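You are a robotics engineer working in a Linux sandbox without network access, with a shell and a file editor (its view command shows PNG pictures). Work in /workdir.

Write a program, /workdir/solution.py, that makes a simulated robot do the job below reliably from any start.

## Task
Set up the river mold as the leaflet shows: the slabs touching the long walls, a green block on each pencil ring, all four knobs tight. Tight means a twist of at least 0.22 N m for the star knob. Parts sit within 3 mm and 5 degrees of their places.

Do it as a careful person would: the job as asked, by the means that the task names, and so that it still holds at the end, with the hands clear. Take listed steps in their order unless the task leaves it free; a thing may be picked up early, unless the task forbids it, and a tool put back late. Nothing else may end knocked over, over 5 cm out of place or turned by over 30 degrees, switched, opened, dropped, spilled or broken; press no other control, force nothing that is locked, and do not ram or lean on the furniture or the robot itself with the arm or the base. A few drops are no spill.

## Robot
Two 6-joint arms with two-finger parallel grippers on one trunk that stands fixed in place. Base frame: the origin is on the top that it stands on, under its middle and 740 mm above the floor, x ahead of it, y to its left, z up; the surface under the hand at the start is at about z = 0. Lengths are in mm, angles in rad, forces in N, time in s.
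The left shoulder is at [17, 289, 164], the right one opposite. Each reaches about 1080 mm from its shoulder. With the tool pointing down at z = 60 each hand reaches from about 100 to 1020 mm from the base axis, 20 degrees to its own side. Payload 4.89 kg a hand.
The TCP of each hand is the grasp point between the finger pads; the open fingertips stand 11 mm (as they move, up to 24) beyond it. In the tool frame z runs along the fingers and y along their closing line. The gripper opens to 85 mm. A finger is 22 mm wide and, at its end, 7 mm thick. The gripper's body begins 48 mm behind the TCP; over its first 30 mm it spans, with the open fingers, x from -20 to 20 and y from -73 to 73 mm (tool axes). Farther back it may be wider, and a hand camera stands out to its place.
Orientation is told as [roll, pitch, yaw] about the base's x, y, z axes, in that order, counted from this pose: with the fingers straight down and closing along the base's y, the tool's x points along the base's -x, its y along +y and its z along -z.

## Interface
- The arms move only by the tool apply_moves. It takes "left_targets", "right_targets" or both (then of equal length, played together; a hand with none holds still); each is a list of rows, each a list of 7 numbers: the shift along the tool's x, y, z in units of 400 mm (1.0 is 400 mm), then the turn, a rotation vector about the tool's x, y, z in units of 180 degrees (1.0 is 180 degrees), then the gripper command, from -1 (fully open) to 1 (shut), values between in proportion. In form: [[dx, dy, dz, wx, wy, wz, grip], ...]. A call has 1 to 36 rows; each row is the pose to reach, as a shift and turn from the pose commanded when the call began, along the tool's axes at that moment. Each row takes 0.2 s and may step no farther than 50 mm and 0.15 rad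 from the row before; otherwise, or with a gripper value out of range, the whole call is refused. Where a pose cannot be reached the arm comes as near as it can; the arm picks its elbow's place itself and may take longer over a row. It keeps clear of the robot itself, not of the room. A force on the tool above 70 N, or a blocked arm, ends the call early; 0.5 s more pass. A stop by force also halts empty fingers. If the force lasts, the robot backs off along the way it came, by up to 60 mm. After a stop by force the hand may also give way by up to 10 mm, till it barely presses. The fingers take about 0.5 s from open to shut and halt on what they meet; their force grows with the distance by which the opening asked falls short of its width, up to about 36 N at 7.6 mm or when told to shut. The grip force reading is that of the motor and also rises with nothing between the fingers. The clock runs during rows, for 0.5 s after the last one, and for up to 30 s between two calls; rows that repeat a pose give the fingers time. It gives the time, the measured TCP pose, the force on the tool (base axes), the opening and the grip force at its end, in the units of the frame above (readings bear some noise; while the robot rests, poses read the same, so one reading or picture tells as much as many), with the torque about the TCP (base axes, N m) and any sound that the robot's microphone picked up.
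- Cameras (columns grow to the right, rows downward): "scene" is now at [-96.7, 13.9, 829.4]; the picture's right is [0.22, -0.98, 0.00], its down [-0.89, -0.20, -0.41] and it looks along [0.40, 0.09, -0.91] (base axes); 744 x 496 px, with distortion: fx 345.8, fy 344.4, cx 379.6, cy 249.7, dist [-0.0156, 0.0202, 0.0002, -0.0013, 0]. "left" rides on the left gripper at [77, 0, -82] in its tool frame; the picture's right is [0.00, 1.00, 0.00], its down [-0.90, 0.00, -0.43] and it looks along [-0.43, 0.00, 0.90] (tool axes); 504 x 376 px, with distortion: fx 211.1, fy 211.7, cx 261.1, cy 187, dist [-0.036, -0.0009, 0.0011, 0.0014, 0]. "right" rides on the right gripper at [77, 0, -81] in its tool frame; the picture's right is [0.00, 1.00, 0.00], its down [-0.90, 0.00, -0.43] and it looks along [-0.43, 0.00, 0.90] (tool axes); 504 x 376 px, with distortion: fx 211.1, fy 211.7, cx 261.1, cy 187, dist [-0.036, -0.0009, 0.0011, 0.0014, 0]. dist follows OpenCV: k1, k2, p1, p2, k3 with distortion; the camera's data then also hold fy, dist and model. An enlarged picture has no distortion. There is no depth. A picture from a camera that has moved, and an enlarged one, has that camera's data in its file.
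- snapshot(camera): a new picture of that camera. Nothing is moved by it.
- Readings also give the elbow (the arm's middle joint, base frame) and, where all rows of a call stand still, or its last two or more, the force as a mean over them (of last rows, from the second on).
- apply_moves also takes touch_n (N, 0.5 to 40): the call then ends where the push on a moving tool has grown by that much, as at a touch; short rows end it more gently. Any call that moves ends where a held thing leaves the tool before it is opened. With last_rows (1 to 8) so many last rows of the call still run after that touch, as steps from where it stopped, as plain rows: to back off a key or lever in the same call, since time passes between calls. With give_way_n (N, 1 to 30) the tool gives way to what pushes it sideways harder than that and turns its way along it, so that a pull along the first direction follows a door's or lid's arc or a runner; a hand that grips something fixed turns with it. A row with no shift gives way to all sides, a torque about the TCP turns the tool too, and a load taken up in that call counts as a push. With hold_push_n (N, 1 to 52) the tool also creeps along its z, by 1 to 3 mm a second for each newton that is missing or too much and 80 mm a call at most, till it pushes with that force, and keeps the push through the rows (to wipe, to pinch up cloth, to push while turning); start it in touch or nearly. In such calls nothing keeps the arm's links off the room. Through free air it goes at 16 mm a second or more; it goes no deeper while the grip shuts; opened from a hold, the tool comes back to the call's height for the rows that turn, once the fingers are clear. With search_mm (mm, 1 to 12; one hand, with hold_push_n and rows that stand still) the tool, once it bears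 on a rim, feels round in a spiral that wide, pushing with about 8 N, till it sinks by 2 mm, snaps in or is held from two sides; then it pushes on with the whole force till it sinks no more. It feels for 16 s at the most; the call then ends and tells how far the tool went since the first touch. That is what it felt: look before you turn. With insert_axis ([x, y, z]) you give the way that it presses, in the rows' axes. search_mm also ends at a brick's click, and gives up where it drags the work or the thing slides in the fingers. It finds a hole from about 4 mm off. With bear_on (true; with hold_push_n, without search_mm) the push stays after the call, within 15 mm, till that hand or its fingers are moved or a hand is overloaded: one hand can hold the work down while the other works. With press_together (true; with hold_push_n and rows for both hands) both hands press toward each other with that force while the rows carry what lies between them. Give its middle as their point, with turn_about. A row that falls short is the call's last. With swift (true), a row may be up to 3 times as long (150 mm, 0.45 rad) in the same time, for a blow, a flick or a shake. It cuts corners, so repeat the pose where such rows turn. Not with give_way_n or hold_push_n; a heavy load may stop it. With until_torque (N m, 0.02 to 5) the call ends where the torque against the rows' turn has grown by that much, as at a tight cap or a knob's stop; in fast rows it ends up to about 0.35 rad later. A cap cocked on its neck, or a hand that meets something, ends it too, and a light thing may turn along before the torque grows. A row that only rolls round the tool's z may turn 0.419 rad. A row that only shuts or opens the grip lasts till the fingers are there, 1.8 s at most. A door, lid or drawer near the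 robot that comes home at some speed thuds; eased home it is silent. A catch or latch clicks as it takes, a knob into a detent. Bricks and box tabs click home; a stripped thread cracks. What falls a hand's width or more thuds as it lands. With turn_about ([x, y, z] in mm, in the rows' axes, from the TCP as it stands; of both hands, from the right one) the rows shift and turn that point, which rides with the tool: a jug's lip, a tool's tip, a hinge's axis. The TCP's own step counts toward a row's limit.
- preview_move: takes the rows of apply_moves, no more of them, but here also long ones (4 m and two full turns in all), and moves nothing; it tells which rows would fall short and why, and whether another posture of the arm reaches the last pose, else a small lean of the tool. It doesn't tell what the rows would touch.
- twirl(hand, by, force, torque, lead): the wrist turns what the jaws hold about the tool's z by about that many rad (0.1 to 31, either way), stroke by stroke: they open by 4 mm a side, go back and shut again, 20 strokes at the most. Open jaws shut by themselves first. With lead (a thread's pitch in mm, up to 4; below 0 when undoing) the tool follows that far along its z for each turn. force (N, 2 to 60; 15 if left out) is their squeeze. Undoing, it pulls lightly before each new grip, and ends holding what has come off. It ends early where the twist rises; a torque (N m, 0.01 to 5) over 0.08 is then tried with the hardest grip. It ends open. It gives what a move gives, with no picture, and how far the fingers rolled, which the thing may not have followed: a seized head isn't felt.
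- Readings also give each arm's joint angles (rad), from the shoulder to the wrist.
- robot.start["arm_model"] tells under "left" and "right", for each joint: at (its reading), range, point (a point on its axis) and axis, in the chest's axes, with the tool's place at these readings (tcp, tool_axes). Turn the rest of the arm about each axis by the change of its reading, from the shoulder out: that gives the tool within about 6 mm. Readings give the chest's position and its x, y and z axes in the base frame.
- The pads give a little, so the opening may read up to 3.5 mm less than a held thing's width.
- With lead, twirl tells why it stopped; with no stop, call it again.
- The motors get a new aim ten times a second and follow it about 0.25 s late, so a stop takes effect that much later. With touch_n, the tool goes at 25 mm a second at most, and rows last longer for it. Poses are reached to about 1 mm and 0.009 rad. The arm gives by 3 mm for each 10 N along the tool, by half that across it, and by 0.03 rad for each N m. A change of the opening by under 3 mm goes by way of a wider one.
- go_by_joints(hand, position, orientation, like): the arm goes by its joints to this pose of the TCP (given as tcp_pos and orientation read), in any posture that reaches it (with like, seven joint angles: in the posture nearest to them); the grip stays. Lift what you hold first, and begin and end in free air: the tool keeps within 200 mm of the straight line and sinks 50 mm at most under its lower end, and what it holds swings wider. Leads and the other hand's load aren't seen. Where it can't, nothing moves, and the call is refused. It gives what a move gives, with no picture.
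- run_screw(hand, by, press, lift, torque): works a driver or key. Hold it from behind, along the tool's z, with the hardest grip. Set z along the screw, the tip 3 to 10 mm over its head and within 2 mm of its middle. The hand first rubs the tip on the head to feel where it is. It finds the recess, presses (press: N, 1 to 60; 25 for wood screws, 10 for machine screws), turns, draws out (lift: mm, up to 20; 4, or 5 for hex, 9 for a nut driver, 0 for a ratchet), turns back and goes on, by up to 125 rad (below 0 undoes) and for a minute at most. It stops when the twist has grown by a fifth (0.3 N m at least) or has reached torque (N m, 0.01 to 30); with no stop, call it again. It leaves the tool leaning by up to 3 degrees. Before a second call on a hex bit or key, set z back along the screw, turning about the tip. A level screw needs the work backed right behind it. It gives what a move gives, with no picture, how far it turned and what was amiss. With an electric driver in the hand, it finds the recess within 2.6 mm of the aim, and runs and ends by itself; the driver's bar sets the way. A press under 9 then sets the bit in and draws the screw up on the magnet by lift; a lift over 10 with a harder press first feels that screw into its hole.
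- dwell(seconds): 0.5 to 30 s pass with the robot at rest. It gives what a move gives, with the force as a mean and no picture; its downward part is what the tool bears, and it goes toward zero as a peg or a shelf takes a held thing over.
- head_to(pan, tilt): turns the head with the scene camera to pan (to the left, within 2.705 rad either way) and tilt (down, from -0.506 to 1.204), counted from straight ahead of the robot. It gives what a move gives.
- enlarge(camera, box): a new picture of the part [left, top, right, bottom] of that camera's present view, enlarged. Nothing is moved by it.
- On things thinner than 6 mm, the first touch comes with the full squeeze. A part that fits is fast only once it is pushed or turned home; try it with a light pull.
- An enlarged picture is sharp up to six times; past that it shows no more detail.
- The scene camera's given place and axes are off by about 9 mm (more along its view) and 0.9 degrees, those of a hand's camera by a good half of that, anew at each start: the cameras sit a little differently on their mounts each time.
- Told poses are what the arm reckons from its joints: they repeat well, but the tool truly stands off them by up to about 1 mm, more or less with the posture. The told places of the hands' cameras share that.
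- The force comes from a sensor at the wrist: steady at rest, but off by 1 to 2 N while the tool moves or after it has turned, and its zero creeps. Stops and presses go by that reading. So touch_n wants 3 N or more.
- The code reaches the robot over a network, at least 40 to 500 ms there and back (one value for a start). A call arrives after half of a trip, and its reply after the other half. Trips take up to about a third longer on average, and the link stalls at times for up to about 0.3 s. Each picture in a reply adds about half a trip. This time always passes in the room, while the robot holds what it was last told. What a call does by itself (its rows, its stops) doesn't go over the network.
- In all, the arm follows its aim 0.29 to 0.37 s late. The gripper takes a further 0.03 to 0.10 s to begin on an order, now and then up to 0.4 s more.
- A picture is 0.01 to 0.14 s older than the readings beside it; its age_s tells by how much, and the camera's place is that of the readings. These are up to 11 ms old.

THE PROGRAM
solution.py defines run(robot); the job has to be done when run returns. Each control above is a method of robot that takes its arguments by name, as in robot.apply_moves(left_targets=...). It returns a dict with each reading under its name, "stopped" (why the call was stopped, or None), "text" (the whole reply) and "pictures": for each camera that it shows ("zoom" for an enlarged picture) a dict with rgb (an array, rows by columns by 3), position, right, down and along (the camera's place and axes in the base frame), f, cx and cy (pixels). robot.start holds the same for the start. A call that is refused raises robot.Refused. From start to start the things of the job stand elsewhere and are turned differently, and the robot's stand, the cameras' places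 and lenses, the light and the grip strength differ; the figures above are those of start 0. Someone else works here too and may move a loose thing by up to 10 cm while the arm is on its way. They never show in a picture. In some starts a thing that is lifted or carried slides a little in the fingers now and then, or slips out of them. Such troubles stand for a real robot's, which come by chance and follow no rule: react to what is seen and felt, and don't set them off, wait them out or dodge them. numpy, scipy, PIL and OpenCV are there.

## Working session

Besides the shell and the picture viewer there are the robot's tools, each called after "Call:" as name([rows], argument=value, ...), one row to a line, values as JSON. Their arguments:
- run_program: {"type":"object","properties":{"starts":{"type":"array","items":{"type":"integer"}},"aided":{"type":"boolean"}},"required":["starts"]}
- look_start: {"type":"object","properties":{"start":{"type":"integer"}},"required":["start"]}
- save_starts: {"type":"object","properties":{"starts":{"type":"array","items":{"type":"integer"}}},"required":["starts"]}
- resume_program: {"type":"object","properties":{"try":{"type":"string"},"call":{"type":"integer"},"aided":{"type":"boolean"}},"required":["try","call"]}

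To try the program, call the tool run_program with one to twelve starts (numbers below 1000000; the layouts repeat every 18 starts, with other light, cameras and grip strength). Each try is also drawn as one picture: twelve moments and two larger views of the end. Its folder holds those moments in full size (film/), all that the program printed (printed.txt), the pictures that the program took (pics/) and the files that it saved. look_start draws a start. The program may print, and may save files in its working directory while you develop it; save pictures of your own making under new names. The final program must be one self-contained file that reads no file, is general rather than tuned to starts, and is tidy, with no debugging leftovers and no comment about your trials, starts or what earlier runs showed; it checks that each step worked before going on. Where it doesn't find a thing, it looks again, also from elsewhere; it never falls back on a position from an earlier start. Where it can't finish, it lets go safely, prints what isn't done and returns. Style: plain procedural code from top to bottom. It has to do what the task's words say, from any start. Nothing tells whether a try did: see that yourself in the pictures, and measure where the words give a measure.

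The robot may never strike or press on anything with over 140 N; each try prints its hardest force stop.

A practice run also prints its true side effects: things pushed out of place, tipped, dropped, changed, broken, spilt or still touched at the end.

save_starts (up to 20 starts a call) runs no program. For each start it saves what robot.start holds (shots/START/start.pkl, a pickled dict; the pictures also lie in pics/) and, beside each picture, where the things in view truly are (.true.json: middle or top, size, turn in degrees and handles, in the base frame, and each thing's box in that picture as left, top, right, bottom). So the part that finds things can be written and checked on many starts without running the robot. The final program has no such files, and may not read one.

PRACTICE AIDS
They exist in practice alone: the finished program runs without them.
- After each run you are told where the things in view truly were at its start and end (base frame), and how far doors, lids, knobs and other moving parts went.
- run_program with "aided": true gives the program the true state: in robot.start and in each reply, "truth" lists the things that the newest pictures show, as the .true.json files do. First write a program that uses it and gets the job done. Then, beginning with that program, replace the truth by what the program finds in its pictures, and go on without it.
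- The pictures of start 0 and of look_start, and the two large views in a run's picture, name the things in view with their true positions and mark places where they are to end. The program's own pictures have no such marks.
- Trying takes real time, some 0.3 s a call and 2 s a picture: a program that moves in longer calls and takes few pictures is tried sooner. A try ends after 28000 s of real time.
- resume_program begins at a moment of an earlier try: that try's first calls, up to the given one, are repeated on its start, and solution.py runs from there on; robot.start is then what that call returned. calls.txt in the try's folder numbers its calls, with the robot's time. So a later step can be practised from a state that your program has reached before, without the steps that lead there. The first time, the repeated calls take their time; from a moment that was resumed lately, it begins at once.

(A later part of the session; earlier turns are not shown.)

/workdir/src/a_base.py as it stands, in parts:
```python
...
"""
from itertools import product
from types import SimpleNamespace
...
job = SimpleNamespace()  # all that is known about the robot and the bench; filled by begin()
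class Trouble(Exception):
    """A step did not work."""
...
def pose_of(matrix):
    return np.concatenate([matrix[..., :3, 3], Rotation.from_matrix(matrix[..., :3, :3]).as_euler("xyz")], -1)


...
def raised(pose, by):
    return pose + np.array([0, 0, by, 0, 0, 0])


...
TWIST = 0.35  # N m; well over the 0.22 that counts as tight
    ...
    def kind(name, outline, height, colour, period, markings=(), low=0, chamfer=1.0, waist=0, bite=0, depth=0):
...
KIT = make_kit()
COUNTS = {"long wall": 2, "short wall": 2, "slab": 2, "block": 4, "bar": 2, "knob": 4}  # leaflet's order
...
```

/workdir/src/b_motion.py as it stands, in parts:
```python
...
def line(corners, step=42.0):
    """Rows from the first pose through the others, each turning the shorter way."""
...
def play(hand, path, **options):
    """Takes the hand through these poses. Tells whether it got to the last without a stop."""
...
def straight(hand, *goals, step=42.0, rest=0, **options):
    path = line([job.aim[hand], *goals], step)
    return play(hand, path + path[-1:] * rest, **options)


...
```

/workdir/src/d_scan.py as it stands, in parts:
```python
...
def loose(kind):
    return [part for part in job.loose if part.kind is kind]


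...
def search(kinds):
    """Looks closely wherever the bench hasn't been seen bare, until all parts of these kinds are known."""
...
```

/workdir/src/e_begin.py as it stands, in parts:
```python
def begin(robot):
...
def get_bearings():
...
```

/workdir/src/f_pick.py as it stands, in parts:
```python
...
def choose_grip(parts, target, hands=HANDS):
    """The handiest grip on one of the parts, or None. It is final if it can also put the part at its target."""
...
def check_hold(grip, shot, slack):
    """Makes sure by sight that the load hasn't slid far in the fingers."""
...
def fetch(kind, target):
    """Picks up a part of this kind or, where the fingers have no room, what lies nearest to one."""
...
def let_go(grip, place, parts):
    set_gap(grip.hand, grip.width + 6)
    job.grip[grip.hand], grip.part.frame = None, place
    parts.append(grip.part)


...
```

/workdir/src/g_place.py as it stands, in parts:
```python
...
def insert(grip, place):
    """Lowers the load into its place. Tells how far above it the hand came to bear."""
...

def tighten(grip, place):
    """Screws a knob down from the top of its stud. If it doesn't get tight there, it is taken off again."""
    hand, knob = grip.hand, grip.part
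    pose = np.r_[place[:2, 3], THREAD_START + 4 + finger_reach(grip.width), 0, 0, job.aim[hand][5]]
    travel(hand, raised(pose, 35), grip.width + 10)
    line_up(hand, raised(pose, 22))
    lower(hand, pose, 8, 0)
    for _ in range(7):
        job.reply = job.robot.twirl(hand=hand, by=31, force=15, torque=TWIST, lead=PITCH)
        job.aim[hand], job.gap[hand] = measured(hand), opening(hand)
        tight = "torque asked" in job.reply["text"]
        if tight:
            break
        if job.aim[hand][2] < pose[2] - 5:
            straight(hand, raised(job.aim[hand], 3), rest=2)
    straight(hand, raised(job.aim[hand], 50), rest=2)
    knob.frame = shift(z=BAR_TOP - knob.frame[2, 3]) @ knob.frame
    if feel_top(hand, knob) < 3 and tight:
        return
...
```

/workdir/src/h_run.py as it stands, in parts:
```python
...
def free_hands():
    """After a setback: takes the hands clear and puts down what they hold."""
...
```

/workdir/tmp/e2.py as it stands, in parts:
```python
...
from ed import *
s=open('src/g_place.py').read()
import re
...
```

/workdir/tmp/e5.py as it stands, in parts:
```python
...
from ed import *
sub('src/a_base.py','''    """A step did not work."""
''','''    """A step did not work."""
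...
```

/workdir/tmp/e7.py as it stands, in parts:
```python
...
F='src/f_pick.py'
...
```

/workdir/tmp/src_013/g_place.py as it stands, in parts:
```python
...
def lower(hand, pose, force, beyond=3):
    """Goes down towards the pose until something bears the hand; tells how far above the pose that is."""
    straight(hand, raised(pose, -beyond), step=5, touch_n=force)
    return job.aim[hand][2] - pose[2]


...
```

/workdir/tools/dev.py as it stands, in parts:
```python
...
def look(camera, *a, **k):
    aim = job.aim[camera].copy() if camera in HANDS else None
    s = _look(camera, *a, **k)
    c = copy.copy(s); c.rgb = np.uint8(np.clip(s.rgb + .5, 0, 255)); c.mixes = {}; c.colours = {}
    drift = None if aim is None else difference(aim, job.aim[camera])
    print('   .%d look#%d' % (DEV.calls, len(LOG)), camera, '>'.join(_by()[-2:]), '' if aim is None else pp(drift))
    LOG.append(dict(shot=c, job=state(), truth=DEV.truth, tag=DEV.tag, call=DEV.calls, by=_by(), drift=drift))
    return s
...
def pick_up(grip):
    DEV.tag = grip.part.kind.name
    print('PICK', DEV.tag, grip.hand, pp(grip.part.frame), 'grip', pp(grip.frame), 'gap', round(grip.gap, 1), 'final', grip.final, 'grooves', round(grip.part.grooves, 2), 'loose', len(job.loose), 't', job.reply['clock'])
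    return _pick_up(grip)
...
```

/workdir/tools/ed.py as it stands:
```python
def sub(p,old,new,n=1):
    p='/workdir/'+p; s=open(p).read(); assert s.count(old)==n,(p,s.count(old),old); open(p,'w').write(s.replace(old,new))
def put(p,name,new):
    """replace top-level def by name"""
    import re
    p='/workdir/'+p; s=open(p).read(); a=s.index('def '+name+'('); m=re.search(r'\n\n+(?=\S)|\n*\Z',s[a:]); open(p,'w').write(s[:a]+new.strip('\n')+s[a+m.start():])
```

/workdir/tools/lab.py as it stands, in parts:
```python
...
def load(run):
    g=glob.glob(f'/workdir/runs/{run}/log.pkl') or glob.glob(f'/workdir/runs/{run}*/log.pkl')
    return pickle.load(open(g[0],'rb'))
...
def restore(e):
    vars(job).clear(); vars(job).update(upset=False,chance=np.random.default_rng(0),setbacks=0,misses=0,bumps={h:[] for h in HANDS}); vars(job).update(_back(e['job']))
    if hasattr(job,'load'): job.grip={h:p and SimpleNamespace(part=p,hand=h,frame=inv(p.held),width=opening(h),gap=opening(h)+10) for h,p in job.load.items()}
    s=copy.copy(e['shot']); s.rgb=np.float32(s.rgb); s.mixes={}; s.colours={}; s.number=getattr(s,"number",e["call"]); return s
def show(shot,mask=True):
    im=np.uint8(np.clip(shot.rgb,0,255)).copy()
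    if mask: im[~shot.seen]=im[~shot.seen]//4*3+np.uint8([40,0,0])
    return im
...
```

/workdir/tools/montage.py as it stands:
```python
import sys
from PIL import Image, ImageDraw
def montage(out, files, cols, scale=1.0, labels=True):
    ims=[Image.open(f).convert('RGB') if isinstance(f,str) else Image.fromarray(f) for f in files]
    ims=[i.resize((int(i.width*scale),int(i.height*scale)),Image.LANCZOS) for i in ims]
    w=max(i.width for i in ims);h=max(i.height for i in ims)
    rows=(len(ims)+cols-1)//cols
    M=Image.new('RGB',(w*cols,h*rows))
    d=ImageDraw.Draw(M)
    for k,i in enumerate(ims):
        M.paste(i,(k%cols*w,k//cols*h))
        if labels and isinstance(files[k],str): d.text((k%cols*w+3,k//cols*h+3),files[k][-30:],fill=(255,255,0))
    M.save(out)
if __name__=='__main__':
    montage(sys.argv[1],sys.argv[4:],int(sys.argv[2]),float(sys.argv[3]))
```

Call:
run_program(starts=[102,100,106,103,104], aided=true)

```text
start 102: the program ran to its end; ended at 879 s after 181 calls; force stops 0; side effects: none; picture: runs/021_start102/film.png
truly, at the start (base frame, mm): walnut slab middle [237.0, 313.0, 10.0], turned 177.0 degrees; long wall middle [429.0, 497.0, 22.0], turned 0.0 degrees; short wall middle [430.0, -142.0, 22.0], turned -69.0 degrees; clamp bar middle [417.0, -275.0, 7.0], turned -97.0 degrees; walnut slab middle [347.0, 410.0, 10.0], turned 4.0 degrees; long wall middle [358.0, 573.0, 22.0], turned 173.0 degrees; short wall middle [525.0, -216.0, 22.0], turned -83.0 degrees; clamp bar middle [485.0, -405.0, 7.0], turned 108.0 degrees; hold-down block middle [160.0, 48.0, 12.0], turned -47.0 degrees; hold-down block middle [171.0, -253.0, 12.0], turned 135.0 degrees; hold-down block middle [314.0, -142.0,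 12.0], turned -69.0 degrees; hold-down block middle [261.0, -308.0, 12.0], turned -175.0 degrees; star knob middle [250.0, -431.0, 10.0], turned 53.0 degrees; star knob middle [45.0, -133.0, 10.0], turned -174.0 degrees; star knob middle [152.0, -160.0, 10.0], turned -143.0 degrees; star knob middle [21.0, -224.0, 10.0], turned -37.0 degrees
truly, at the end (base frame, mm): walnut slab middle [237.0, 313.0, 10.0], turned 177.0 degrees; long wall middle [453.0, 90.0, 40.0], turned -90.0 degrees; short wall middle [430.0, -142.0, 22.0], turned -69.0 degrees; clamp bar middle [368.0, 161.0, 69.0], turned -90.0 degrees; walnut slab middle [347.0, 410.0, 10.0], turned 4.0 degrees; long wall middle [283.0, 90.0, 40.0], turned 90.0 degrees; short wall middle [525.0, -216.0, 22.0], turned -83.0 degrees; clamp bar middle [485.0, -405.0, 7.0], turned 108.0 degrees; hold-down block middle [160.0, 48.0, 12.0], turned -47.0 degrees; hold-down block middle [171.0, -253.0, 12.0], turned 135.0 degrees; hold-down block middle [314.0, -142.0, 12.0], turned -69.0 degrees; hold-down block middle [261.0, -308.0, 12.0], turned -175.0 degrees; star knob middle [453.0, 160.0, 85.0], turned -29.0 degrees; star knob middle [45.0, -133.0, 10.0], turned -174.0 degrees; star knob middle [283.0, 160.0, 85.0], turned 174.0 degrees; star knob middle [21.0, -224.0, 10.0], turned -37.0 degrees
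real 1618 cpu 20 pictures 56
Not in place: short wall, short wall, slab, slab, block, block, block, block, bar, knob, knob

start 100: the program ran to its end; ended at 1053 s after 168 calls; force stops 0; side effects: none; picture: runs/021_start100/film.png
truly, at the start (base frame, mm): walnut slab middle [358.0, 306.0, 10.0], turned 0.0 degrees; long wall middle [483.0, 477.0, 22.0], turned 2.0 degrees; short wall middle [161.0, 77.0, 22.0], turned 13.0 degrees; clamp bar middle [454.0, -275.0, 7.0], turned 91.0 degrees; walnut slab middle [350.0, 395.0, 10.0], turned -5.0 degrees; short wall middle [520.0, -172.0, 22.0], turned -113.0 degrees; clamp bar middle [538.0, -386.0, 7.0], turned -125.0 degrees; hold-down block middle [536.0, -92.0, 12.0], turned 109.0 degrees; hold-down block middle [309.0, -381.0, 12.0], turned 94.0 degrees; hold-down block middle [244.0, -319.0, 12.0], turned -85.0 degrees; star knob middle [47.0, -220.0, 10.0], turned 41.0 degrees; star knob middle [185.0, -87.0, 10.0], turned -74.0 degrees; star knob middle [390.0, -140.0, 10.0], turned -178.0 degrees; star knob middle [266.0, -202.0, 10.0], turned -152.0 degrees; leaflet middle [633.0, 164.0, 133.0], turned -95.0 degrees
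truly, at the end (base frame, mm): walnut slab middle [358.0, 306.0, 10.0], turned 0.0 degrees; long wall middle [453.0, 91.0, 40.0], turned -90.0 degrees; short wall middle [161.0, 77.0, 22.0], turned 13.0 degrees; clamp bar middle [368.0, 160.0, 69.0], turned 90.0 degrees; walnut slab middle [350.0, 395.0, 10.0], turned -5.0 degrees; long wall middle [284.0, 90.0, 40.0], turned 90.0 degrees; short wall middle [520.0, -172.0, 22.0], turned -113.0 degrees; clamp bar middle [538.0, -386.0, 7.0], turned -125.0 degrees; hold-down block middle [536.0, -92.0, 12.0], turned 109.0 degrees; hold-down block middle [309.0, -381.0, 12.0], turned 94.0 degrees; hold-down block middle [244.0, -319.0, 12.0], turned -85.0 degrees; star knob middle [47.0, -220.0, 10.0], turned 41.0 degrees; star knob middle [185.0, -87.0, 10.0], turned -74.0 degrees; star knob middle [453.0, 160.0, 85.0], turned 157.0 degrees; star knob middle [283.0, 160.0, 85.0], turned -177.0 degrees; address label middle [306.0, 832.0, 75.0], turned -90.0 degrees
real 1868 cpu 19 pictures 47
Not in place: short wall, short wall, slab, slab, block, block, block, block, bar, knob, knob

start 106: the program ran to its end; ended at 989 s after 170 calls; force stops 0; side effects: none; picture: runs/021_start106/film.png
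truly, at the start (base frame, mm): walnut slab middle [331.0, 309.0, 10.0], turned 4.0 degrees; long wall middle [363.0, 475.0, 22.0], turned 4.0 degrees; short wall middle [368.0, -168.0, 22.0], turned -97.0 degrees; clamp bar middle [514.0, -229.0, 7.0], turned -89.0 degrees; walnut slab middle [373.0, 400.0, 10.0], turned 0.0 degrees; short wall middle [510.0, -274.0, 22.0], turned 88.0 degrees; clamp bar middle [535.0, -378.0, 7.0], turned -99.0 degrees; hold-down block middle [217.0, -293.0, 12.0], turned -139.0 degrees; hold-down block middle [102.0, -214.0, 12.0], turned -18.0 degrees; hold-down block middle [205.0, -33.0, 12.0], turned 111.0 degrees; hold-down block middle [501.0, -14.0, 12.0], turned 115.0 degrees; star knob middle [336.0, -294.0, 10.0], turned 97.0 degrees; star knob middle [313.0, -414.0, 10.0], turned -101.0 degrees; star knob middle [143.0, 34.0, 10.0], turned -109.0 degrees; star knob middle [243.0, -353.0, 10.0], turned 71.0 degrees; leaflet middle [648.0, 82.0, 133.0], turned -90.0 degrees
truly, at the end (base frame, mm): walnut slab middle [331.0, 309.0, 10.0], turned 4.0 degrees; long wall middle [283.0, 90.0, 40.0], turned 90.0 degrees; short wall middle [368.0, -168.0, 22.0], turned -97.0 degrees; clamp bar middle [514.0, -229.0, 7.0], turned -89.0 degrees; walnut slab middle [373.0, 400.0, 10.0], turned 0.0 degrees; long wall middle [453.0, 91.0, 40.0], turned -90.0 degrees; short wall middle [510.0, -274.0, 22.0], turned 88.0 degrees; clamp bar middle [368.0, 161.0, 69.0], turned -90.0 degrees; hold-down block middle [217.0, -293.0, 12.0], turned -139.0 degrees; hold-down block middle [102.0, -214.0, 12.0], turned -18.0 degrees; hold-down block middle [205.0, -33.0, 12.0], turned 111.0 degrees; hold-down block middle [501.0, -14.0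, 12.0], turned 115.0 degrees; star knob middle [283.0, 160.0, 85.0], turned 48.0 degrees; star knob middle [313.0, -414.0, 10.0], turned -101.0 degrees; star knob middle [453.0, 160.0, 85.0], turned -124.0 degrees; star knob middle [243.0, -353.0, 10.0], turned 71.0 degrees
real 1772 cpu 18 pictures 49
Not in place: short wall, short wall, slab, slab, block, block, block, block, bar, knob, knob

start 103: the program ran to its end; ended at 903 s after 224 calls; force stops 0; side effects: none; picture: runs/021_start103/film.png
truly, at the start (base frame, mm): walnut slab middle [345.0, 314.0, 10.0], turned 4.0 degrees; long wall middle [342.0, 480.0, 22.0], turned 2.0 degrees; short wall middle [473.0, -424.0, 22.0], turned -103.0 degrees; clamp bar middle [384.0, -273.0, 7.0], turned 76.0 degrees; walnut slab middle [422.0, 411.0, 10.0], turned 2.0 degrees; long wall middle [323.0, 601.0, 22.0], turned -6.0 degrees; short wall middle [427.0, -114.0, 22.0], turned 114.0 degrees; clamp bar middle [367.0, -355.0, 7.0], turned 94.0 degrees; hold-down block middle [142.0, -66.0, 12.0], turned -42.0 degrees; hold-down block middle [145.0, 2.0, 12.0], turned 51.0 degrees; hold-down block middle [474.0, -192.0, 12.0], turned 144.0 degrees; hold-down block middle [273.0, -183.0, 12.0], turned -77.0 degrees; star knob middle [96.0, -264.0, 10.0], turned -29.0 degrees; star knob middle [238.0, -111.0, 10.0], turned -66.0 degrees; star knob middle [176.0, -176.0, 10.0], turned 42.0 degrees; star knob middle [320.0, -430.0, 10.0], turned 7.0 degrees
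truly, at the end (base frame, mm): walnut slab middle [345.0, 314.0, 10.0], turned 4.0 degrees; long wall middle [452.0, 90.0, 40.0], turned -90.0 degrees; short wall middle [473.0, -424.0, 22.0], turned -103.0 degrees; clamp bar middle [384.0, -273.0, 7.0], turned 76.0 degrees; walnut slab middle [422.0, 411.0, 10.0], turned 2.0 degrees; long wall middle [283.0, 91.0, 40.0], turned 90.0 degrees; short wall middle [427.0, -114.0, 22.0], turned 114.0 degrees; clamp bar middle [368.0, 161.0, 69.0], turned 90.0 degrees; hold-down block middle [142.0, -66.0, 12.0], turned -42.0 degrees; hold-down block middle [145.0, 2.0, 12.0], turned 51.0 degrees; hold-down block middle [474.0, -192.0, 12.0], turned 144.0 degrees; hold-down block middle [273.0, -183.0, 12.0], turned -77.0 degrees; star knob middle [96.0, -264.0, 10.0], turned -29.0 degrees; star knob middle [283.0, 160.0, 85.0], turned -126.0 degrees; star knob middle [453.0, 160.0, 85.0], turned -8.0 degrees; star knob middle [320.0, -430.0, 10.0], turned 7.0 degrees
real 1574 cpu 31 pictures 69
Not in place: short wall, short wall, slab, slab, block, block, block, block, bar, knob, knob
Setback: the left hand stopped on its way: stopped in row 16 (left hand): the held thing left the tool; the commanded pose is now the measured one

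start 104: the program ran to its end; ended at 828 s after 177 calls; force stops 0; side effects: none; picture: runs/021_start104/film.png
truly, at the start (base frame, mm): walnut slab middle [370.0, 259.0, 10.0], turned -1.0 degrees; long wall middle [369.0, 426.0, 22.0], turned 0.0 degrees; short wall middle [440.0, -172.0, 22.0], turned -96.0 degrees; clamp bar middle [426.0, -314.0, 7.0], turned -90.0 degrees; walnut slab middle [333.0, 356.0, 10.0], turned -1.0 degrees; long wall middle [367.0, 565.0, 22.0], turned 142.0 degrees; short wall middle [453.0, -240.0, 22.0], turned -112.0 degrees; clamp bar middle [637.0, -378.0, 7.0], turned 7.0 degrees; hold-down block middle [189.0, -41.0, 12.0], turned -63.0 degrees; hold-down block middle [383.0, -425.0, 12.0], turned -45.0 degrees; hold-down block middle [133.0, -97.0, 12.0], turned 33.0 degrees; hold-down block middle [259.0, -154.0, 12.0], turned -3.0 degrees; star knob middle [155.0, -353.0, 10.0], turned -7.0 degrees; star knob middle [178.0, -195.0, 10.0], turned 177.0 degrees; star knob middle [445.0, -414.0, 10.0], turned 54.0 degrees; star knob middle [261.0, -319.0, 10.0], turned 68.0 degrees
truly, at the end (base frame, mm): walnut slab middle [370.0, 259.0, 10.0], turned -1.0 degrees; long wall middle [453.0, 40.0, 40.0], turned -90.0 degrees; short wall middle [440.0, -172.0, 22.0], turned -96.0 degrees; clamp bar middle [368.0, 110.0, 69.0], turned -90.0 degrees; walnut slab middle [333.0, 356.0, 10.0], turned -1.0 degrees; long wall middle [283.0, 41.0, 40.0], turned 90.0 degrees; short wall middle [453.0, -240.0, 22.0], turned -112.0 degrees; clamp bar middle [637.0, -378.0, 7.0], turned 7.0 degrees; hold-down block middle [189.0, -41.0, 12.0], turned -63.0 degrees; hold-down block middle [383.0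, -425.0, 12.0], turned -45.0 degrees; hold-down block middle [133.0, -97.0, 12.0], turned 33.0 degrees; hold-down block middle [259.0, -154.0, 12.0], turned -3.0 degrees; star knob middle [453.0, 110.0, 85.0], turned 132.0 degrees; star knob middle [283.0, 110.0, 85.0], turned 23.0 degrees; star knob middle [261.0, -319.0, 10.0], turned 68.0 degrees; address label middle [306.0, 782.0, 75.0], turned -90.0 degrees
real 1519 cpu 20 pictures 52
Not in place: short wall, short wall, slab, slab, block, block, block, block, bar, knob, knob
```

```bash
cd /workdir; ./pr 021 '^TWIST|^Setback|^Stopped|sound|crack' 170 | sed 's/stopped: the twist at the wrist rose to the torque asked for/OK/'
```

```text
== /workdir/runs/021_start100
TWIST start (-138.0, 83.0)
TWIST 0.35 (-54.0, 80.0) 300.1 17.453 strokes: 7
TWIST 0.35 (127.0, 77.0) 366.5 15.708 strokes: 6
TWIST 0.35 (-169.0, 76.0) 406.3 4.904 strokes: 4 OK
TWIST 0.35 (-169.0, 76.0) 421.1 0.0 strokes: 2 OK
TWIST 0.5 (-173.0, 76.0) 486.7 7.365 strokes: 8
TWIST 0.7 (-175.0, 76.0) 549.9 14.661 strokes: 6
TWIST 1.0 (-176.0, 76.0) 615.1 10.489 strokes: 6
TWIST 1.5 (-177.0, 76.0) 678.9 9.442 strokes: 8
TWIST start (-168.0, 83.0)
TWIST 0.12 (-97.0, 80.0) 792.1 17.628 strokes: 7
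TWIST 0.12 (84.0, 77.0) 858.4 15.708 strokes: 6
TWIST 0.12 (-172.0, 76.0) 897.5 4.381 strokes: 4 OK
TWIST 0.22 (176.0, 76.0) 911.2 0.0 strokes: 2 OK
TWIST 0.35 (169.0, 76.0) 925.2 0.0 strokes: 2 OK
TWIST 0.5 (162.0, 76.0) 939.0 0.0 strokes: 2 OK
TWIST 0.7 (158.0, 76.0) 1014.3 8.639 strokes: 10 stopped: it turns too hard, or the strokes slip, at about 0.55 N m
TWIST 1.0 (157.0, 76.0) 1043.5 2.531 strokes: 4 stopped: it turns too hard, or the strokes slip, at about 0.56 N m
== /workdir/runs/021_start102
TWIST start (-138.0, 83.0)
TWIST 0.35 (-54.0, 80.0) 260.4 17.453 strokes: 7
TWIST 0.35 (127.0, 77.0) 327.2 15.708 strokes: 6
TWIST 0.35 (-168.0, 76.0) 365.7 4.835 strokes: 4 OK
TWIST 0.35 (-171.0, 76.0) 378.3 0.0 strokes: 2 OK
TWIST 0.5 (-177.0, 76.0) 390.9 0.0 strokes: 2 OK
TWIST 0.7 (180.0, 76.0) 403.7 0.0 strokes: 2 OK
TWIST 1.0 (176.0, 76.0) 472.6 11.362 strokes: 8
TWIST 1.5 (174.0, 76.0) 549.6 11.746 strokes: 8
TWIST start (15.0, 83.0)
TWIST 0.12 (86.0, 80.0) 653.2 17.628 strokes: 7
TWIST 0.12 (-94.0, 77.0) 717.8 15.708 strokes: 6
TWIST 0.12 (11.0, 76.0) 755.5 4.398 strokes: 4 OK
TWIST 0.22 (1.0, 76.0) 768.5 0.0 strokes: 2 OK
TWIST 0.35 (-8.0, 76.0) 781.0 0.0 strokes: 2 OK
TWIST 0.5 (-17.0, 76.0) 794.0 0.0 strokes: 2 OK
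TWIST 0.7 (-26.0, 76.0) 806.6 0.105 strokes: 2 OK
TWIST 1.0 (-29.0, 76.0) 871.3 6.353 strokes: 8 OK
== /workdir/runs/021_start103
Setback: the left hand stopped on its way: r16 the held thing left the tool
TWIST start (-74.0, 83.0)
TWIST 0.35 (15.0, 80.0) 374.1 17.279 strokes: 7
TWIST 0.35 (-165.0, 77.0) 439.7 15.708 strokes: 6
TWIST 0.35 (-100.0, 76.0) 478.9 4.869 strokes: 4 OK
TWIST 0.35 (-103.0, 76.0) 491.3 0.0 strokes: 2 OK
TWIST 0.5 (-109.0, 76.0) 504.3 0.0 strokes: 2 OK
TWIST 0.7 (-120.0, 76.0) 517.4 0.0 strokes: 2 OK
TWIST 1.0 (-125.0, 76.0) 577.2 6.109 strokes: 8
TWIST 1.5 (-127.0, 76.0) 624.6 3.77 strokes: 5 stopped: it turns too hard, or the strokes slip, at about 1.21 N m
TWIST start (41.0, 83.0)
TWIST 0.12 (121.0, 80.0) 728.1 17.453 strokes: 7
TWIST 0.12 (-57.0, 77.0) 794.0 15.708 strokes: 6
TWIST 0.12 (37.0, 76.0) 830.9 4.433 strokes: 4 OK
TWIST 0.22 (22.0, 76.0) 843.3 0.14 strokes: 2 OK
TWIST 0.35 (16.0, 76.0) 856.4 0.0 strokes: 2 OK
TWIST 0.5 (0.0, 76.0) 869.6 0.14 strokes: 2 OK
TWIST 0.7 (-6.0, 76.0) 881.9 0.0 strokes: 2 OK
TWIST 1.0 (-8.0, 76.0) 895.0 0.122 strokes: 2 OK
== /workdir/runs/021_start104
TWIST start (67.0, 83.0)
TWIST 0.35 (148.0, 80.0) 261.1 17.453 strokes: 7
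TWIST 0.35 (-28.0, 77.0) 326.6 15.708 strokes: 6
TWIST 0.35 (42.0, 76.0) 363.5 4.852 strokes: 4 OK
TWIST 0.35 (41.0, 76.0) 375.8 0.0 strokes: 2 OK
TWIST 0.5 (36.0, 76.0) 388.0 0.0 strokes: 2 OK
TWIST 0.7 (25.0, 76.0) 400.4 0.122 strokes: 2 OK
TWIST 1.0 (22.0, 76.0) 440.2 2.548 strokes: 5 OK
TWIST 1.5 (23.0, 76.0) 477.0 3.107 strokes: 5 stopped: it turns too hard, or the strokes slip, at about 0.92 N m
TWIST start (-167.0, 83.0)
TWIST 0.12 (-97.0, 80.0) 594.4 17.628 strokes: 7
TWIST 0.12 (83.0, 77.0) 658.5 15.708 strokes: 6
TWIST 0.12 (174.0, 76.0) 695.1 4.416 strokes: 4 OK
TWIST 0.22 (165.0, 76.0) 707.7 0.0 strokes: 2 OK
TWIST 0.35 (153.0, 76.0) 720.7 0.14 strokes: 2 OK
TWIST 0.5 (142.0, 76.0) 733.0 0.14 strokes: 2 OK
TWIST 0.7 (137.0, 76.0) 745.6 0.0 strokes: 2 OK
TWIST 1.0 (132.0, 76.0) 820.3 8.465 strokes: 9 OK
== /workdir/runs/021_start106
TWIST start (87.0, 83.0)
TWIST 0.35 (177.0, 80.0) 279.0 17.279 strokes: 7
TWIST 0.35 (-3.0, 77.0) 343.7 15.708 strokes: 6
TWIST 0.35 (60.0, 76.0) 383.0 4.852 strokes: 4 OK
TWIST 0.35 (59.0, 76.0) 396.0 0.0 strokes: 2 OK
TWIST 0.5 (55.0, 76.0) 449.0 5.899 strokes: 7 OK
TWIST 0.7 (52.0, 76.0) 501.2 5.533 strokes: 7 stopped: it turns too hard, or the strokes slip, at about 0.47 N m
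TWIST 1.0 (51.0, 76.0) 530.2 3.176 strokes: 4 stopped: it turns too hard, or the strokes slip, at about 0.55 N m
TWIST 1.5 (48.0, 76.0) 593.3 9.303 strokes: 8
TWIST start (-88.0, 83.0)
TWIST 0.12 (-17.0, 80.0) 698.2 17.628 strokes: 7
TWIST 0.12 (164.0, 77.0) 764.2 15.708 strokes: 6
TWIST 0.12 (-88.0, 76.0) 803.4 4.416 strokes: 4 OK
TWIST 0.22 (-101.0, 76.0) 817.1 0.0 strokes: 2 OK
TWIST 0.35 (-110.0, 76.0) 830.4 0.0 strokes: 2 OK
TWIST 0.5 (-122.0, 76.0) 899.6 10.228 strokes: 8 OK
TWIST 0.7 (-124.0, 76.0) 951.8 7.959 strokes: 7 stopped: it turns too hard, or the strokes slip, at about 0.41 N m
TWIST 1.0 (-124.0, 76.0) 980.8 2.897 strokes: 4 stopped: it turns too hard, or the strokes slip, at about 0.65 N m
```

```bash
cd /workdir; cat > tmp/g6.py <<'EOF'
import glob,re,numpy as np
np.set_printoptions(suppress=True,precision=0,linewidth=200)
for f in sorted(glob.glob('runs/0*/log.txt')):
    L=open(f).read().split('\n'); pick=None
    def P(l):
        m=re.search(r't=([\d.]+) \w \S+ \[([^\]]*)\]',l); return float(m[1]),np.array(m[2].split(),float)
    for i,l in enumerate(L):
        if l.startswith('PICK'): name=l[5:16]
        if 'pick_up>pick_up [' in l and 't=' in l: pick=P(l)
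        if 'held thing left' in l and 't=' in l and pick:
            t,p=P(l); print(f[5:-8],name,'dt',round(t-pick[0],1),'from',pick[1][:3],'moved',(p-pick[1])[[0,1,2,5]],re.search(r'row \d+',l)[0], 'to plate', np.round(np.hypot(max(abs(p[0]-368)-109,0),max(abs(p[1]-90)-164,0))))
EOF
python3 tmp/g6.py; ./ev 021_start103 | head -20
```

```text
012_start1 short wall  dt 1.1 from [ 366. -125.   80.] moved [0. 0. 0. 0.] row 1 to plate 51.0
012_start7 long wall l dt 2.2 from [417. 605.  79.] moved [-16. -60.  85. -12.] row 8 to plate 290.0
012_start7 long wall l dt 1.0 from [414. 604.  80.] moved [-0.  0.  0.  0.] row 2 to plate 350.0
013_start3 slab left [ dt 0.0 from [306. 393.  52.] moved [0. 0. 0. 0.] row 3 to plate 139.0
018_start28 long wall r dt 2.6 from [ 124. -161.   81.] moved [138.  24.  30.   3.] row 9 to plate 63.0
018_start28 long wall r dt 4.9 from [ 660. -272.   59.] moved [-113.   66.   88.   10.] row 11 to plate 149.0
019_start17 bar right [ dt 2.3 from [ 484. -210.   50.] moved [-26.  54.  99.   5.] row 8 to plate 81.0
019_start39 slab left [ dt 2.6 from [402. 317.  52.] moved [  0. -53.  93. -19.] row 9 to plate 11.0
019_start39 slab left [ dt 2.4 from [304. 393.  52.] moved [  6. -53.  95. -19.] row 9 to plate 86.0
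019_start39 slab left [ dt 4.5 from [381. 417.  52.] moved [ 1.  5. 19. -0.] row 7 to plate 168.0
019_start40 bar right [ dt 1.0 from [ 486. -275.   50.] moved [-0. -0.  0.  0.] row 2 to plate 201.0
019_start47 slab left [ dt 2.2 from [382. 324.  52.] moved [ -8. -38.  96.  17.] row 8 to plate 32.0
019_start47 knob right  dt 0.0 from [ 171. -322.   53.] moved [0. 0. 0. 0.] row 4 to plate 263.0
020_start101 slab left [ dt 2.5 from [424. 418.  52.] moved [ -4. -65.  94. -16.] row 8 to plate 100.0
020_start101 slab left [ dt 3.2 from [432. 441.  52.] moved [ -13. -174.   94.  -46.] row 12 to plate 13.0
020_start103 short wall  dt 0.9 from [ 479. -425.   81.] moved [ 0.  0. -0.  0.] row 1 to plate 351.0
020_start103 slab left [ dt 2.6 from [372. 324.  52.] moved [  5. -56.  94. -20.] row 9 to plate 14.0
020_start103 slab left [ dt 2.5 from [368. 323.  53.] moved [ -8. -46.  94.  20.] row 9 to plate 23.0
021_start103 long wall l dt 3.9 from [323. 602.  80.] moved [ -22. -265.  219.   50.] row 16 to plate 83.0
== /workdir/runs/021_start103
PICK long wall left [341 480 0 0 -0 1] grip [0 0 47 0 0 0] gap 30 final True
INSERT long wall 0.2
PICK long wall left [323 600 0 0 -0 -6] grip [0 0 47 0 0 0] gap 30 final True
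INSERT ? NameError("name 'height' is not defined")
Setback: the left hand stopped on its way: r16 the held thing left the tool
EXAMINE long wall 1 [299 519 10 -90 0 24]
PICK long wall left [308 499 10 -90 0 24] grip [32 -14 22 90 0 0] gap 54 final False
PUT_DOWN long wall [444 -234 0 0 0 -24]
PICK long wall right [445 -233 0 0 0 -25] grip [0 0 47 0 0 0] gap 30 final True
INSERT long wall -0.2
PICK bar right [366 -355 0 0 0 4] grip [0 0 26 0 0 0] gap 36 final True
INSERT bar 0.1
PICK knob right [237 -110 0 0 -0 -2] grip [0 0 26 0 0 0] gap 46 final True
INSERT knob -0.0
PICK knob right [174 -175 0 0 -0 3] grip [0 0 26 0 0 0] gap 46 final True
INSERT knob -0.3
```

```bash
cd /workdir && for r in 019 020; do ./pr $r 'CHECK_HOLD slab' 100 | sed 's/.*start/\n/; s/CHECK_HOLD slab//' | tr -d '\n' | sed 's/\]\([0-9]\)/]\n\1/g'; echo; done | awk '{print}' | cut -c1-150; cat > tmp/g7.py <<'EOF'
from lab import *
for r in sorted(glob.glob('runs/019_*')):
    L=load(r[5:]); print(r[5:],max(x['job']['reply']['left_gripper_force'] for x in L),end='; ')
L=load('020_start103'); ims=[]
ks=[k for k,e in enumerate(L) if e['tag']=='slab' and (e['by'][-1]=='pick_up' or 'examine' in e['by'])]; print(ks,[L[k]['by'][-1] for k in ks])
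for k in ks[:6]:
    ims.append(show(restore(L[k]),False))
montage('tmp/m1.png',ims,3,.9)
EOF
./py tmp/g7.py
```

```text
14 [ 0.04 0.67 -0.32 0.04 0.99] [ 0.47 0.54 -0.43 0.47 0.92]
17 [ 0.01 0.19 -0.35 0.01 0.96] [ 0.31 0.18 -0.67 0.31 0.95]
36 [ 0.05 0.27 -0.29 0.05 0.95] [ 0.64 0.12 -0.28 0.64 0.86]
37 [ 0.79 -0.07 -0.48 0.79 0.99] [ 0.23 -0.23 -0.41 0.23 0.89]
39 [-2.02 -1.27 -3.32 -2.02 0.97] [ 0.36 0.75 -0.57 0.36 0.91] [ 0.19 -1.78 -1.62 0.19 0.78] [-1.52 -1.2 -2.35 -1.52 0.67]
40 [ 0.15 -0.2 -0.66 0.15 1. ] [ 0.06 -0.13 -0.67 0.06 0.96]
4143 [ 0.06 0.05 -0.61 0.06 0.95] [ 0.36 -0.1 -0.78 0.36 0.88]
44 [ 0.25 0.51 -0.16 0.25 0.97] [-0.13 0.35 -0.66 -0.13 0.93]
46 [ 0.03 0.2 -0.29 0.03 0.98] [ 0.12 -0.14 -0.7 0.12 0.96]
47 [-0.01 0.69 -0.3 -0.01 1. ] [-1.57 -1.66 -4.33 -1.57 0.97]
51 [ 1.4 -0.62 -8.07 1.4 0.44] [ 0.23 -0.23 -0.27 0.23 0.94] [-0.69 -0.01 1.68 -0.69 0.61]
100 [ 0.31 0.15 -0.31 0.31 0.98] [ 0.03 -0.01 -0.69 0.03 0.84]
101 [-1.5 -0.75 -2.26 -1.5 0.99] [ 0.24 0.17 -0.57 0.24 0.95]
102103 [ 0.32 0.23 -0.04 0.32 0.99] [ 0.5 -0.12 -0.11 0.5 0.84]
104 [ 0.37 0.27 -0.26 0.37 0.97] [ 0.61 0.16 -0.72 0.61 0.97]
105 [ 1.08 1.49 -3.35 1.08 0.46] [ 0.01 0.46 -0.25 0.01 0.99] [ 0.2 0.15 -0.03 0.2 1. ]
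106 [ 0.4 0.17 -0.12 0.4 0.93] [ 0.11 -0.12 -0.06 0.11 0.83]
107 [ 0.02 0.27 -0.5 0.02 1. ] [ 0.02 0.29 -0.57 0.02 0.93]
114 [ 0.71 0.05 -0.36 0.71 0.99] [ 0.37 0.09 -0.69 0.37 0.99]
115 [ 0.16 0.23 -0.07 0.16 0.98] [ 0.8 -0.16 -0.28 0.8 0.88]
117 [ 1.12 -0.15 -0.44 1.12 0.99] [-0.02 -0.4 -0.84 -0.02 0.9 ]
41 [ 0.29 0. -0.35 0.29 0.98] [ 0.27 -0.25 -0.63 0.27 0.97]
019_start14 31.3; 019_start17 21.4; 019_start36 21.2; 019_start37 20.5; 019_start39 44.7; 019_start40 24.2; 019_start41 0.2; 019_start43 35.0; 019_start44 43.0; 019_start46 30.6; 019_start47 38.2; 019_start51 39.1; [60, 66, 67, 68, 70, 71, 75, 76, 77, 79, 80, 87, 88, 92, 93, 94, 96, 97] ['pick_up', 'view', 'view', 'view', 'pick_up', 'pick_up', 'view', 'view', 'view', 'pick_up', 'pick_up', 'pick_up', 'pick_up', 'view', 'view', 'view', 'pick_up', 'pick_up']
```

View /workdir/tmp/m1.png

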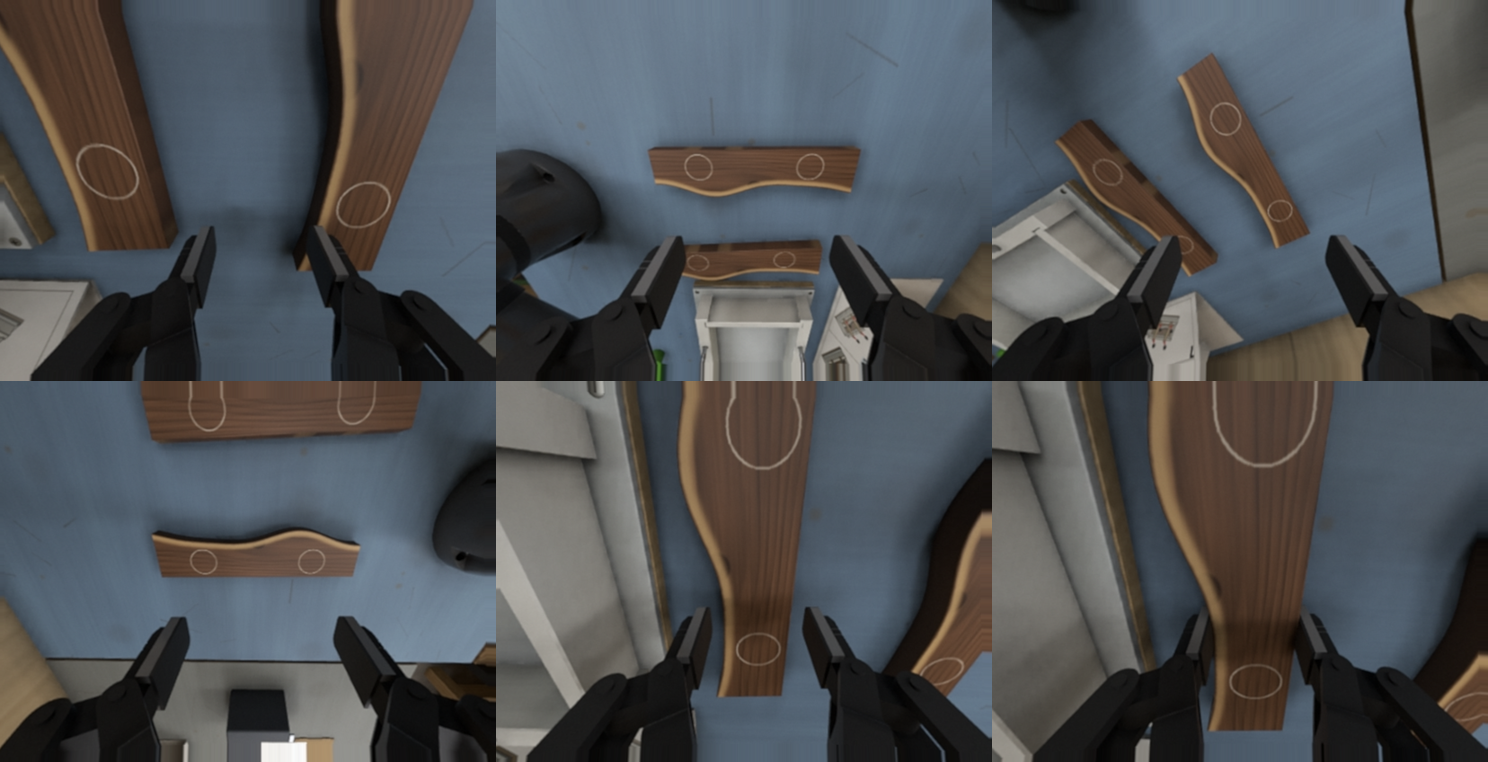

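```bash
cd /workdir && cat > tmp/g8.py <<'EOF'
import glob,re,numpy as np
for f in sorted(glob.glob('runs/019*/log.txt')+glob.glob('runs/020*/log.txt')):
    L=open(f).read().split('\n')
    for i,l in enumerate(L):
        if l.startswith('PICK slab'):
            out=[]; 
            for m in L[i+1:i+14]:
                if 't=' in m and ('set_gap' in m or out):
                    T=re.search(r'T \[([^\]]*)\] w ([-\d.]+)',m); F=re.search(r'F \[([^\]]*)\]',m)
                    out.append('%s F%4.1f T%.2f'%(T[2],np.hypot(*eval(F[1])[:2]),eval(T[1])[2]))
                if len(out)==3: break
            g=re.search(r'grip \[([^\]]*)\]',l)[1].split()
            if f[14:-8] in '39 47 51 101 103 44 104 105 100'.split(): print(f[14:-8],l[10],g[0],g[2],g[4],g[5],' | '.join(out))
EOF
python3 tmp/g8.py
```

```text
39 l 28. 26.99 0. 0. 47.6 F 0.8 T0.01 | 47.6 F 0.2 T-0.03 | 0.0 F 1.7 T0.02
39 l 28. 26.99 0. 0. 48.0 F 0.5 T0.04 | 48.0 F 0.2 T0.00 | 47.6 F 9.3 T0.17
39 l 26.51 26.88 8.59 180. 48.0 F 1.1 T-0.02 | 48.0 F 0.5 T-0.03 | 0.0 F 1.8 T-0.02
39 l 25.15 -5.9 -42.97 -180. 47.6 F 0.5 T0.01 | 47.6 F 0.2 T-0.04 | 47.6 F 0.3 T0.01
39 l 25.15 -5.9 -42.97 -180. 47.6 F 1.3 T-0.01 | 47.6 F 0.6 T0.08 | 47.6 F 0.6 T-0.09
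39 l 25.15 -5.9 -42.97 -180. 47.6 F 2.4 T-0.03 | 47.6 F 0.5 T0.03 | 47.6 F 0.3 T-0.03
39 l 25.15 -5.9 -42.97 -180. 47.6 F 2.2 T0.02 | 47.6 F 0.5 T0.01 | 47.6 F 0.1 T0.01
39 l 26.33 -6.58 -34.38 -180. 47.6 F 0.8 T0.01 | 47.6 F 0.2 T0.00 | 0.0 F 0.5 T-0.02
39 l 25.15 -5.9 -42.97 -180. 47.6 F 0.2 T-0.24 | 47.6 F 0.4 T-0.04 | 47.6 F 0.4 T0.01
39 l 26.33 -6.58 -34.38 -180. 47.6 F 2.4 T-0.23 | 47.6 F 0.8 T-0.02 | 47.6 F 0.4 T-0.01
39 l 30.5 -6.93 -8.59 -180. 47.2 F 0.4 T-0.04 | 47.2 F 0.2 T-0.03 | 47.2 F 0.9 T-0.07
39 r 33.91 10. 0. -8.59 20.0 F 1.2 T0.00 | 20.0 F 0.5 T-0.01 | 20.0 F 4.2 T-0.05
39 l 29.49 26.88 8.59 0. 48.0 F 0.1 T0.00 | 48.0 F 0.2 T-0.02 | 47.6 F 5.1 T-0.06
44 l 28. 26.99 0. 0. 48.1 F 0.7 T-0.01 | 48.1 F 0.4 T-0.02 | 48.1 F 3.0 T0.04
44 l 29.49 26.88 8.59 0. 48.1 F 0.3 T0.01 | 48.1 F 0.7 T0.00 | 48.1 F 2.2 T-0.09
47 l 28. 26.99 0. 0. 47.6 F 0.2 T0.02 | 47.6 F 0.5 T0.01 | 47.6 F 1.6 T-0.05
47 l 28. 26.99 0. 0. 47.6 F 1.2 T0.04 | 47.6 F 0.1 T-0.02 | 0.0 F 0.2 T0.00
47 l 28. 26.99 0. 0. 
47 l 28. 26.99 0. 0. 47.6 F 0.6 T0.00 | 47.6 F 0.1 T0.00 | 47.2 F 1.6 T0.05
51 l 29.49 26.88 8.59 0. 48.1 F 1.2 T0.19 | 48.1 F 0.7 T0.02 | 48.1 F 0.4 T-0.10
51 l 28. 26.99 0. 0. 47.7 F 1.4 T0.03 | 47.7 F 0.2 T-0.03 | 47.7 F 0.9 T-0.13
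51 l 26.51 26.88 8.59 180. 48.1 F 0.9 T0.08 | 48.1 F 0.7 T-0.02 | 48.1 F 0.9 T-0.12
100 l 28. 26.99 0. 0. 47.5 F 0.3 T0.03 | 47.5 F 0.3 T-0.01 | 47.5 F 4.2 T0.10
100 l 28. 26.99 0. 0. 47.5 F 0.1 T0.01 | 47.5 F 0.1 T-0.01 | 47.5 F 4.8 T-0.09
101 l 28. 26.99 0. 0. 47.6 F 0.3 T-0.02 | 47.6 F 0.0 T-0.01 | 0.0 F 0.9 T-0.01
101 l 28. 26.99 0. 0. 47.6 F 1.1 T-0.01 | 47.6 F 0.5 T-0.02 | 0.0 F 1.9 T0.00
101 l -51. 23.64 0. 0. 63.2 F 1.0 T-0.01 | 63.2 F 0.1 T-0.02 | 63.2 F 1.7 T0.00
101 l 28. 26.99 0. 0. 47.6 F 0.2 T0.01 | 47.6 F 0.4 T-0.01 | 47.6 F 4.5 T0.02
101 l 28. 26.99 0. 0. 47.6 F 0.8 T0.01 | 47.6 F 0.5 T-0.03 | 47.6 F 3.5 T-0.03
103 l 28. 26.99 0. 0. 
103 l 28. 26.99 0. 0. 47.7 F 0.2 T0.01 | 47.7 F 0.2 T0.00 | 0.0 F 0.4 T0.00
103 l 28. 26.99 0. 0. 48.0 F 0.4 T-0.01 | 48.0 F 0.2 T-0.01 | 48.0 F 0.3 T-0.05
103 l 28. 26.99 0. 0. 47.7 F 0.2 T0.05 | 47.7 F 0.3 T0.01 | 0.0 F 0.4 T0.00
103 l 28. 26.99 0. 0. 47.7 F 0.1 T0.00 | 47.7 F 0.4 T-0.02 | 47.7 F 0.5 T0.05
104 l 28. 26.99 0. 0. 47.7 F 0.8 T0.08 | 47.7 F 0.4 T0.01 | 47.7 F 2.0 T0.00
104 l 28. 26.99 0. 0. 47.7 F 1.3 T0.06 | 47.7 F 0.4 T-0.01 | 47.7 F 2.3 T0.01
105 l 29.49 26.88 8.59 0. 48.0 F 0.6 T0.07 | 48.0 F 1.0 T0.02 | 48.0 F 3.3 T-0.05
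105 l 28. 26.99 0. 0. 47.6 F 0.9 T0.09 | 47.6 F 0.7 T-0.02 | 47.6 F 4.1 T-0.12
105 l 26.51 26.88 8.59 180. 48.0 F 1.6 T0.05 | 48.0 F 0.4 T-0.03 | 48.0 F 2.6 T-0.09
```

```bash
cd /workdir && cat > tmp/e7.py <<'EOF'
import sys; sys.path.insert(0,'tools')
from ed import *
sub('src/g_place.py','''def tighten(grip, place):''','''def twist_reached(text):
    """The twist at which a twirl says that it ended."""
    slipped = re.search(r"at about ([0-9.]+) N m", text)
    return TWIST if "torque asked" in text else float(slipped[1]) if slipped else 0.0


def tighten(grip, place):''')
sub('src/g_place.py','''"torque asked" in job.reply["text"]''','''twist_reached(job.reply["text"]) > 0.8 * TWIST''')
sub('src/a_base.py','from itertools','import re\nfrom itertools')
EOF
python3 tmp/e7.py; cat > tools/x5.py <<'EOF'


# how firmly the slab is held with different depths and squeezes
def run(robot):
    begin(robot); get_bearings(); search([KIT[n] for n in COUNTS]); kind = KIT['slab']; job.misses = 0
    first = int(job.fix['left'][0] * 1000) % 3
    for k in range(18):
        v = (k + first) % 3; kind.bite = (14, 17, 17)[v]; DEV.soft = v == 2; job.setbacks = 0
        try:
            free_hands()
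            for p in loose(kind): p.sharpness = 0
            grip = choose_grip(loose(kind), None, ['left']) if len(loose(kind)) == 2 and not any(p.suspect for p in loose(kind)) else None
            if grip: pick_up(grip)
            else: grip = fetch(kind, None)
            h = grip.hand; a = job.aim[h].copy(); place = grip.part.frame
            b = raised(a, 94); c = b + (0, 40, 0, 0, 0, 0.6)
            ok = play(h, line([a, b]) + [b] + line([b, c]) + [c] + line([c, b]) + [b] * 6)
            if not ok: raise Trouble('dropped')
            print('VARIANT', v, end=' '); check_hold(grip, look(h), 100)
            pose = pose_of(place @ grip.frame); straight(h, raised(pose, 40)); lower(h, pose, 12, 3)
            let_go(grip, place, job.loose); straight(h, raised(pose, 30))
        except Trouble as t:
            print('VARIANT', v, 'Setback', t); job.upset = True
_set_gap = set_gap
def set_gap(hand, gap):
    _set_gap(hand, job.gap[hand] - 14.5 if gap == 0 and getattr(DEV, 'soft', 0) else gap)
EOF
./build.sh tools/x5.py tools/dev.py; python3 -c "import solution"
```

```text
(no output)
```

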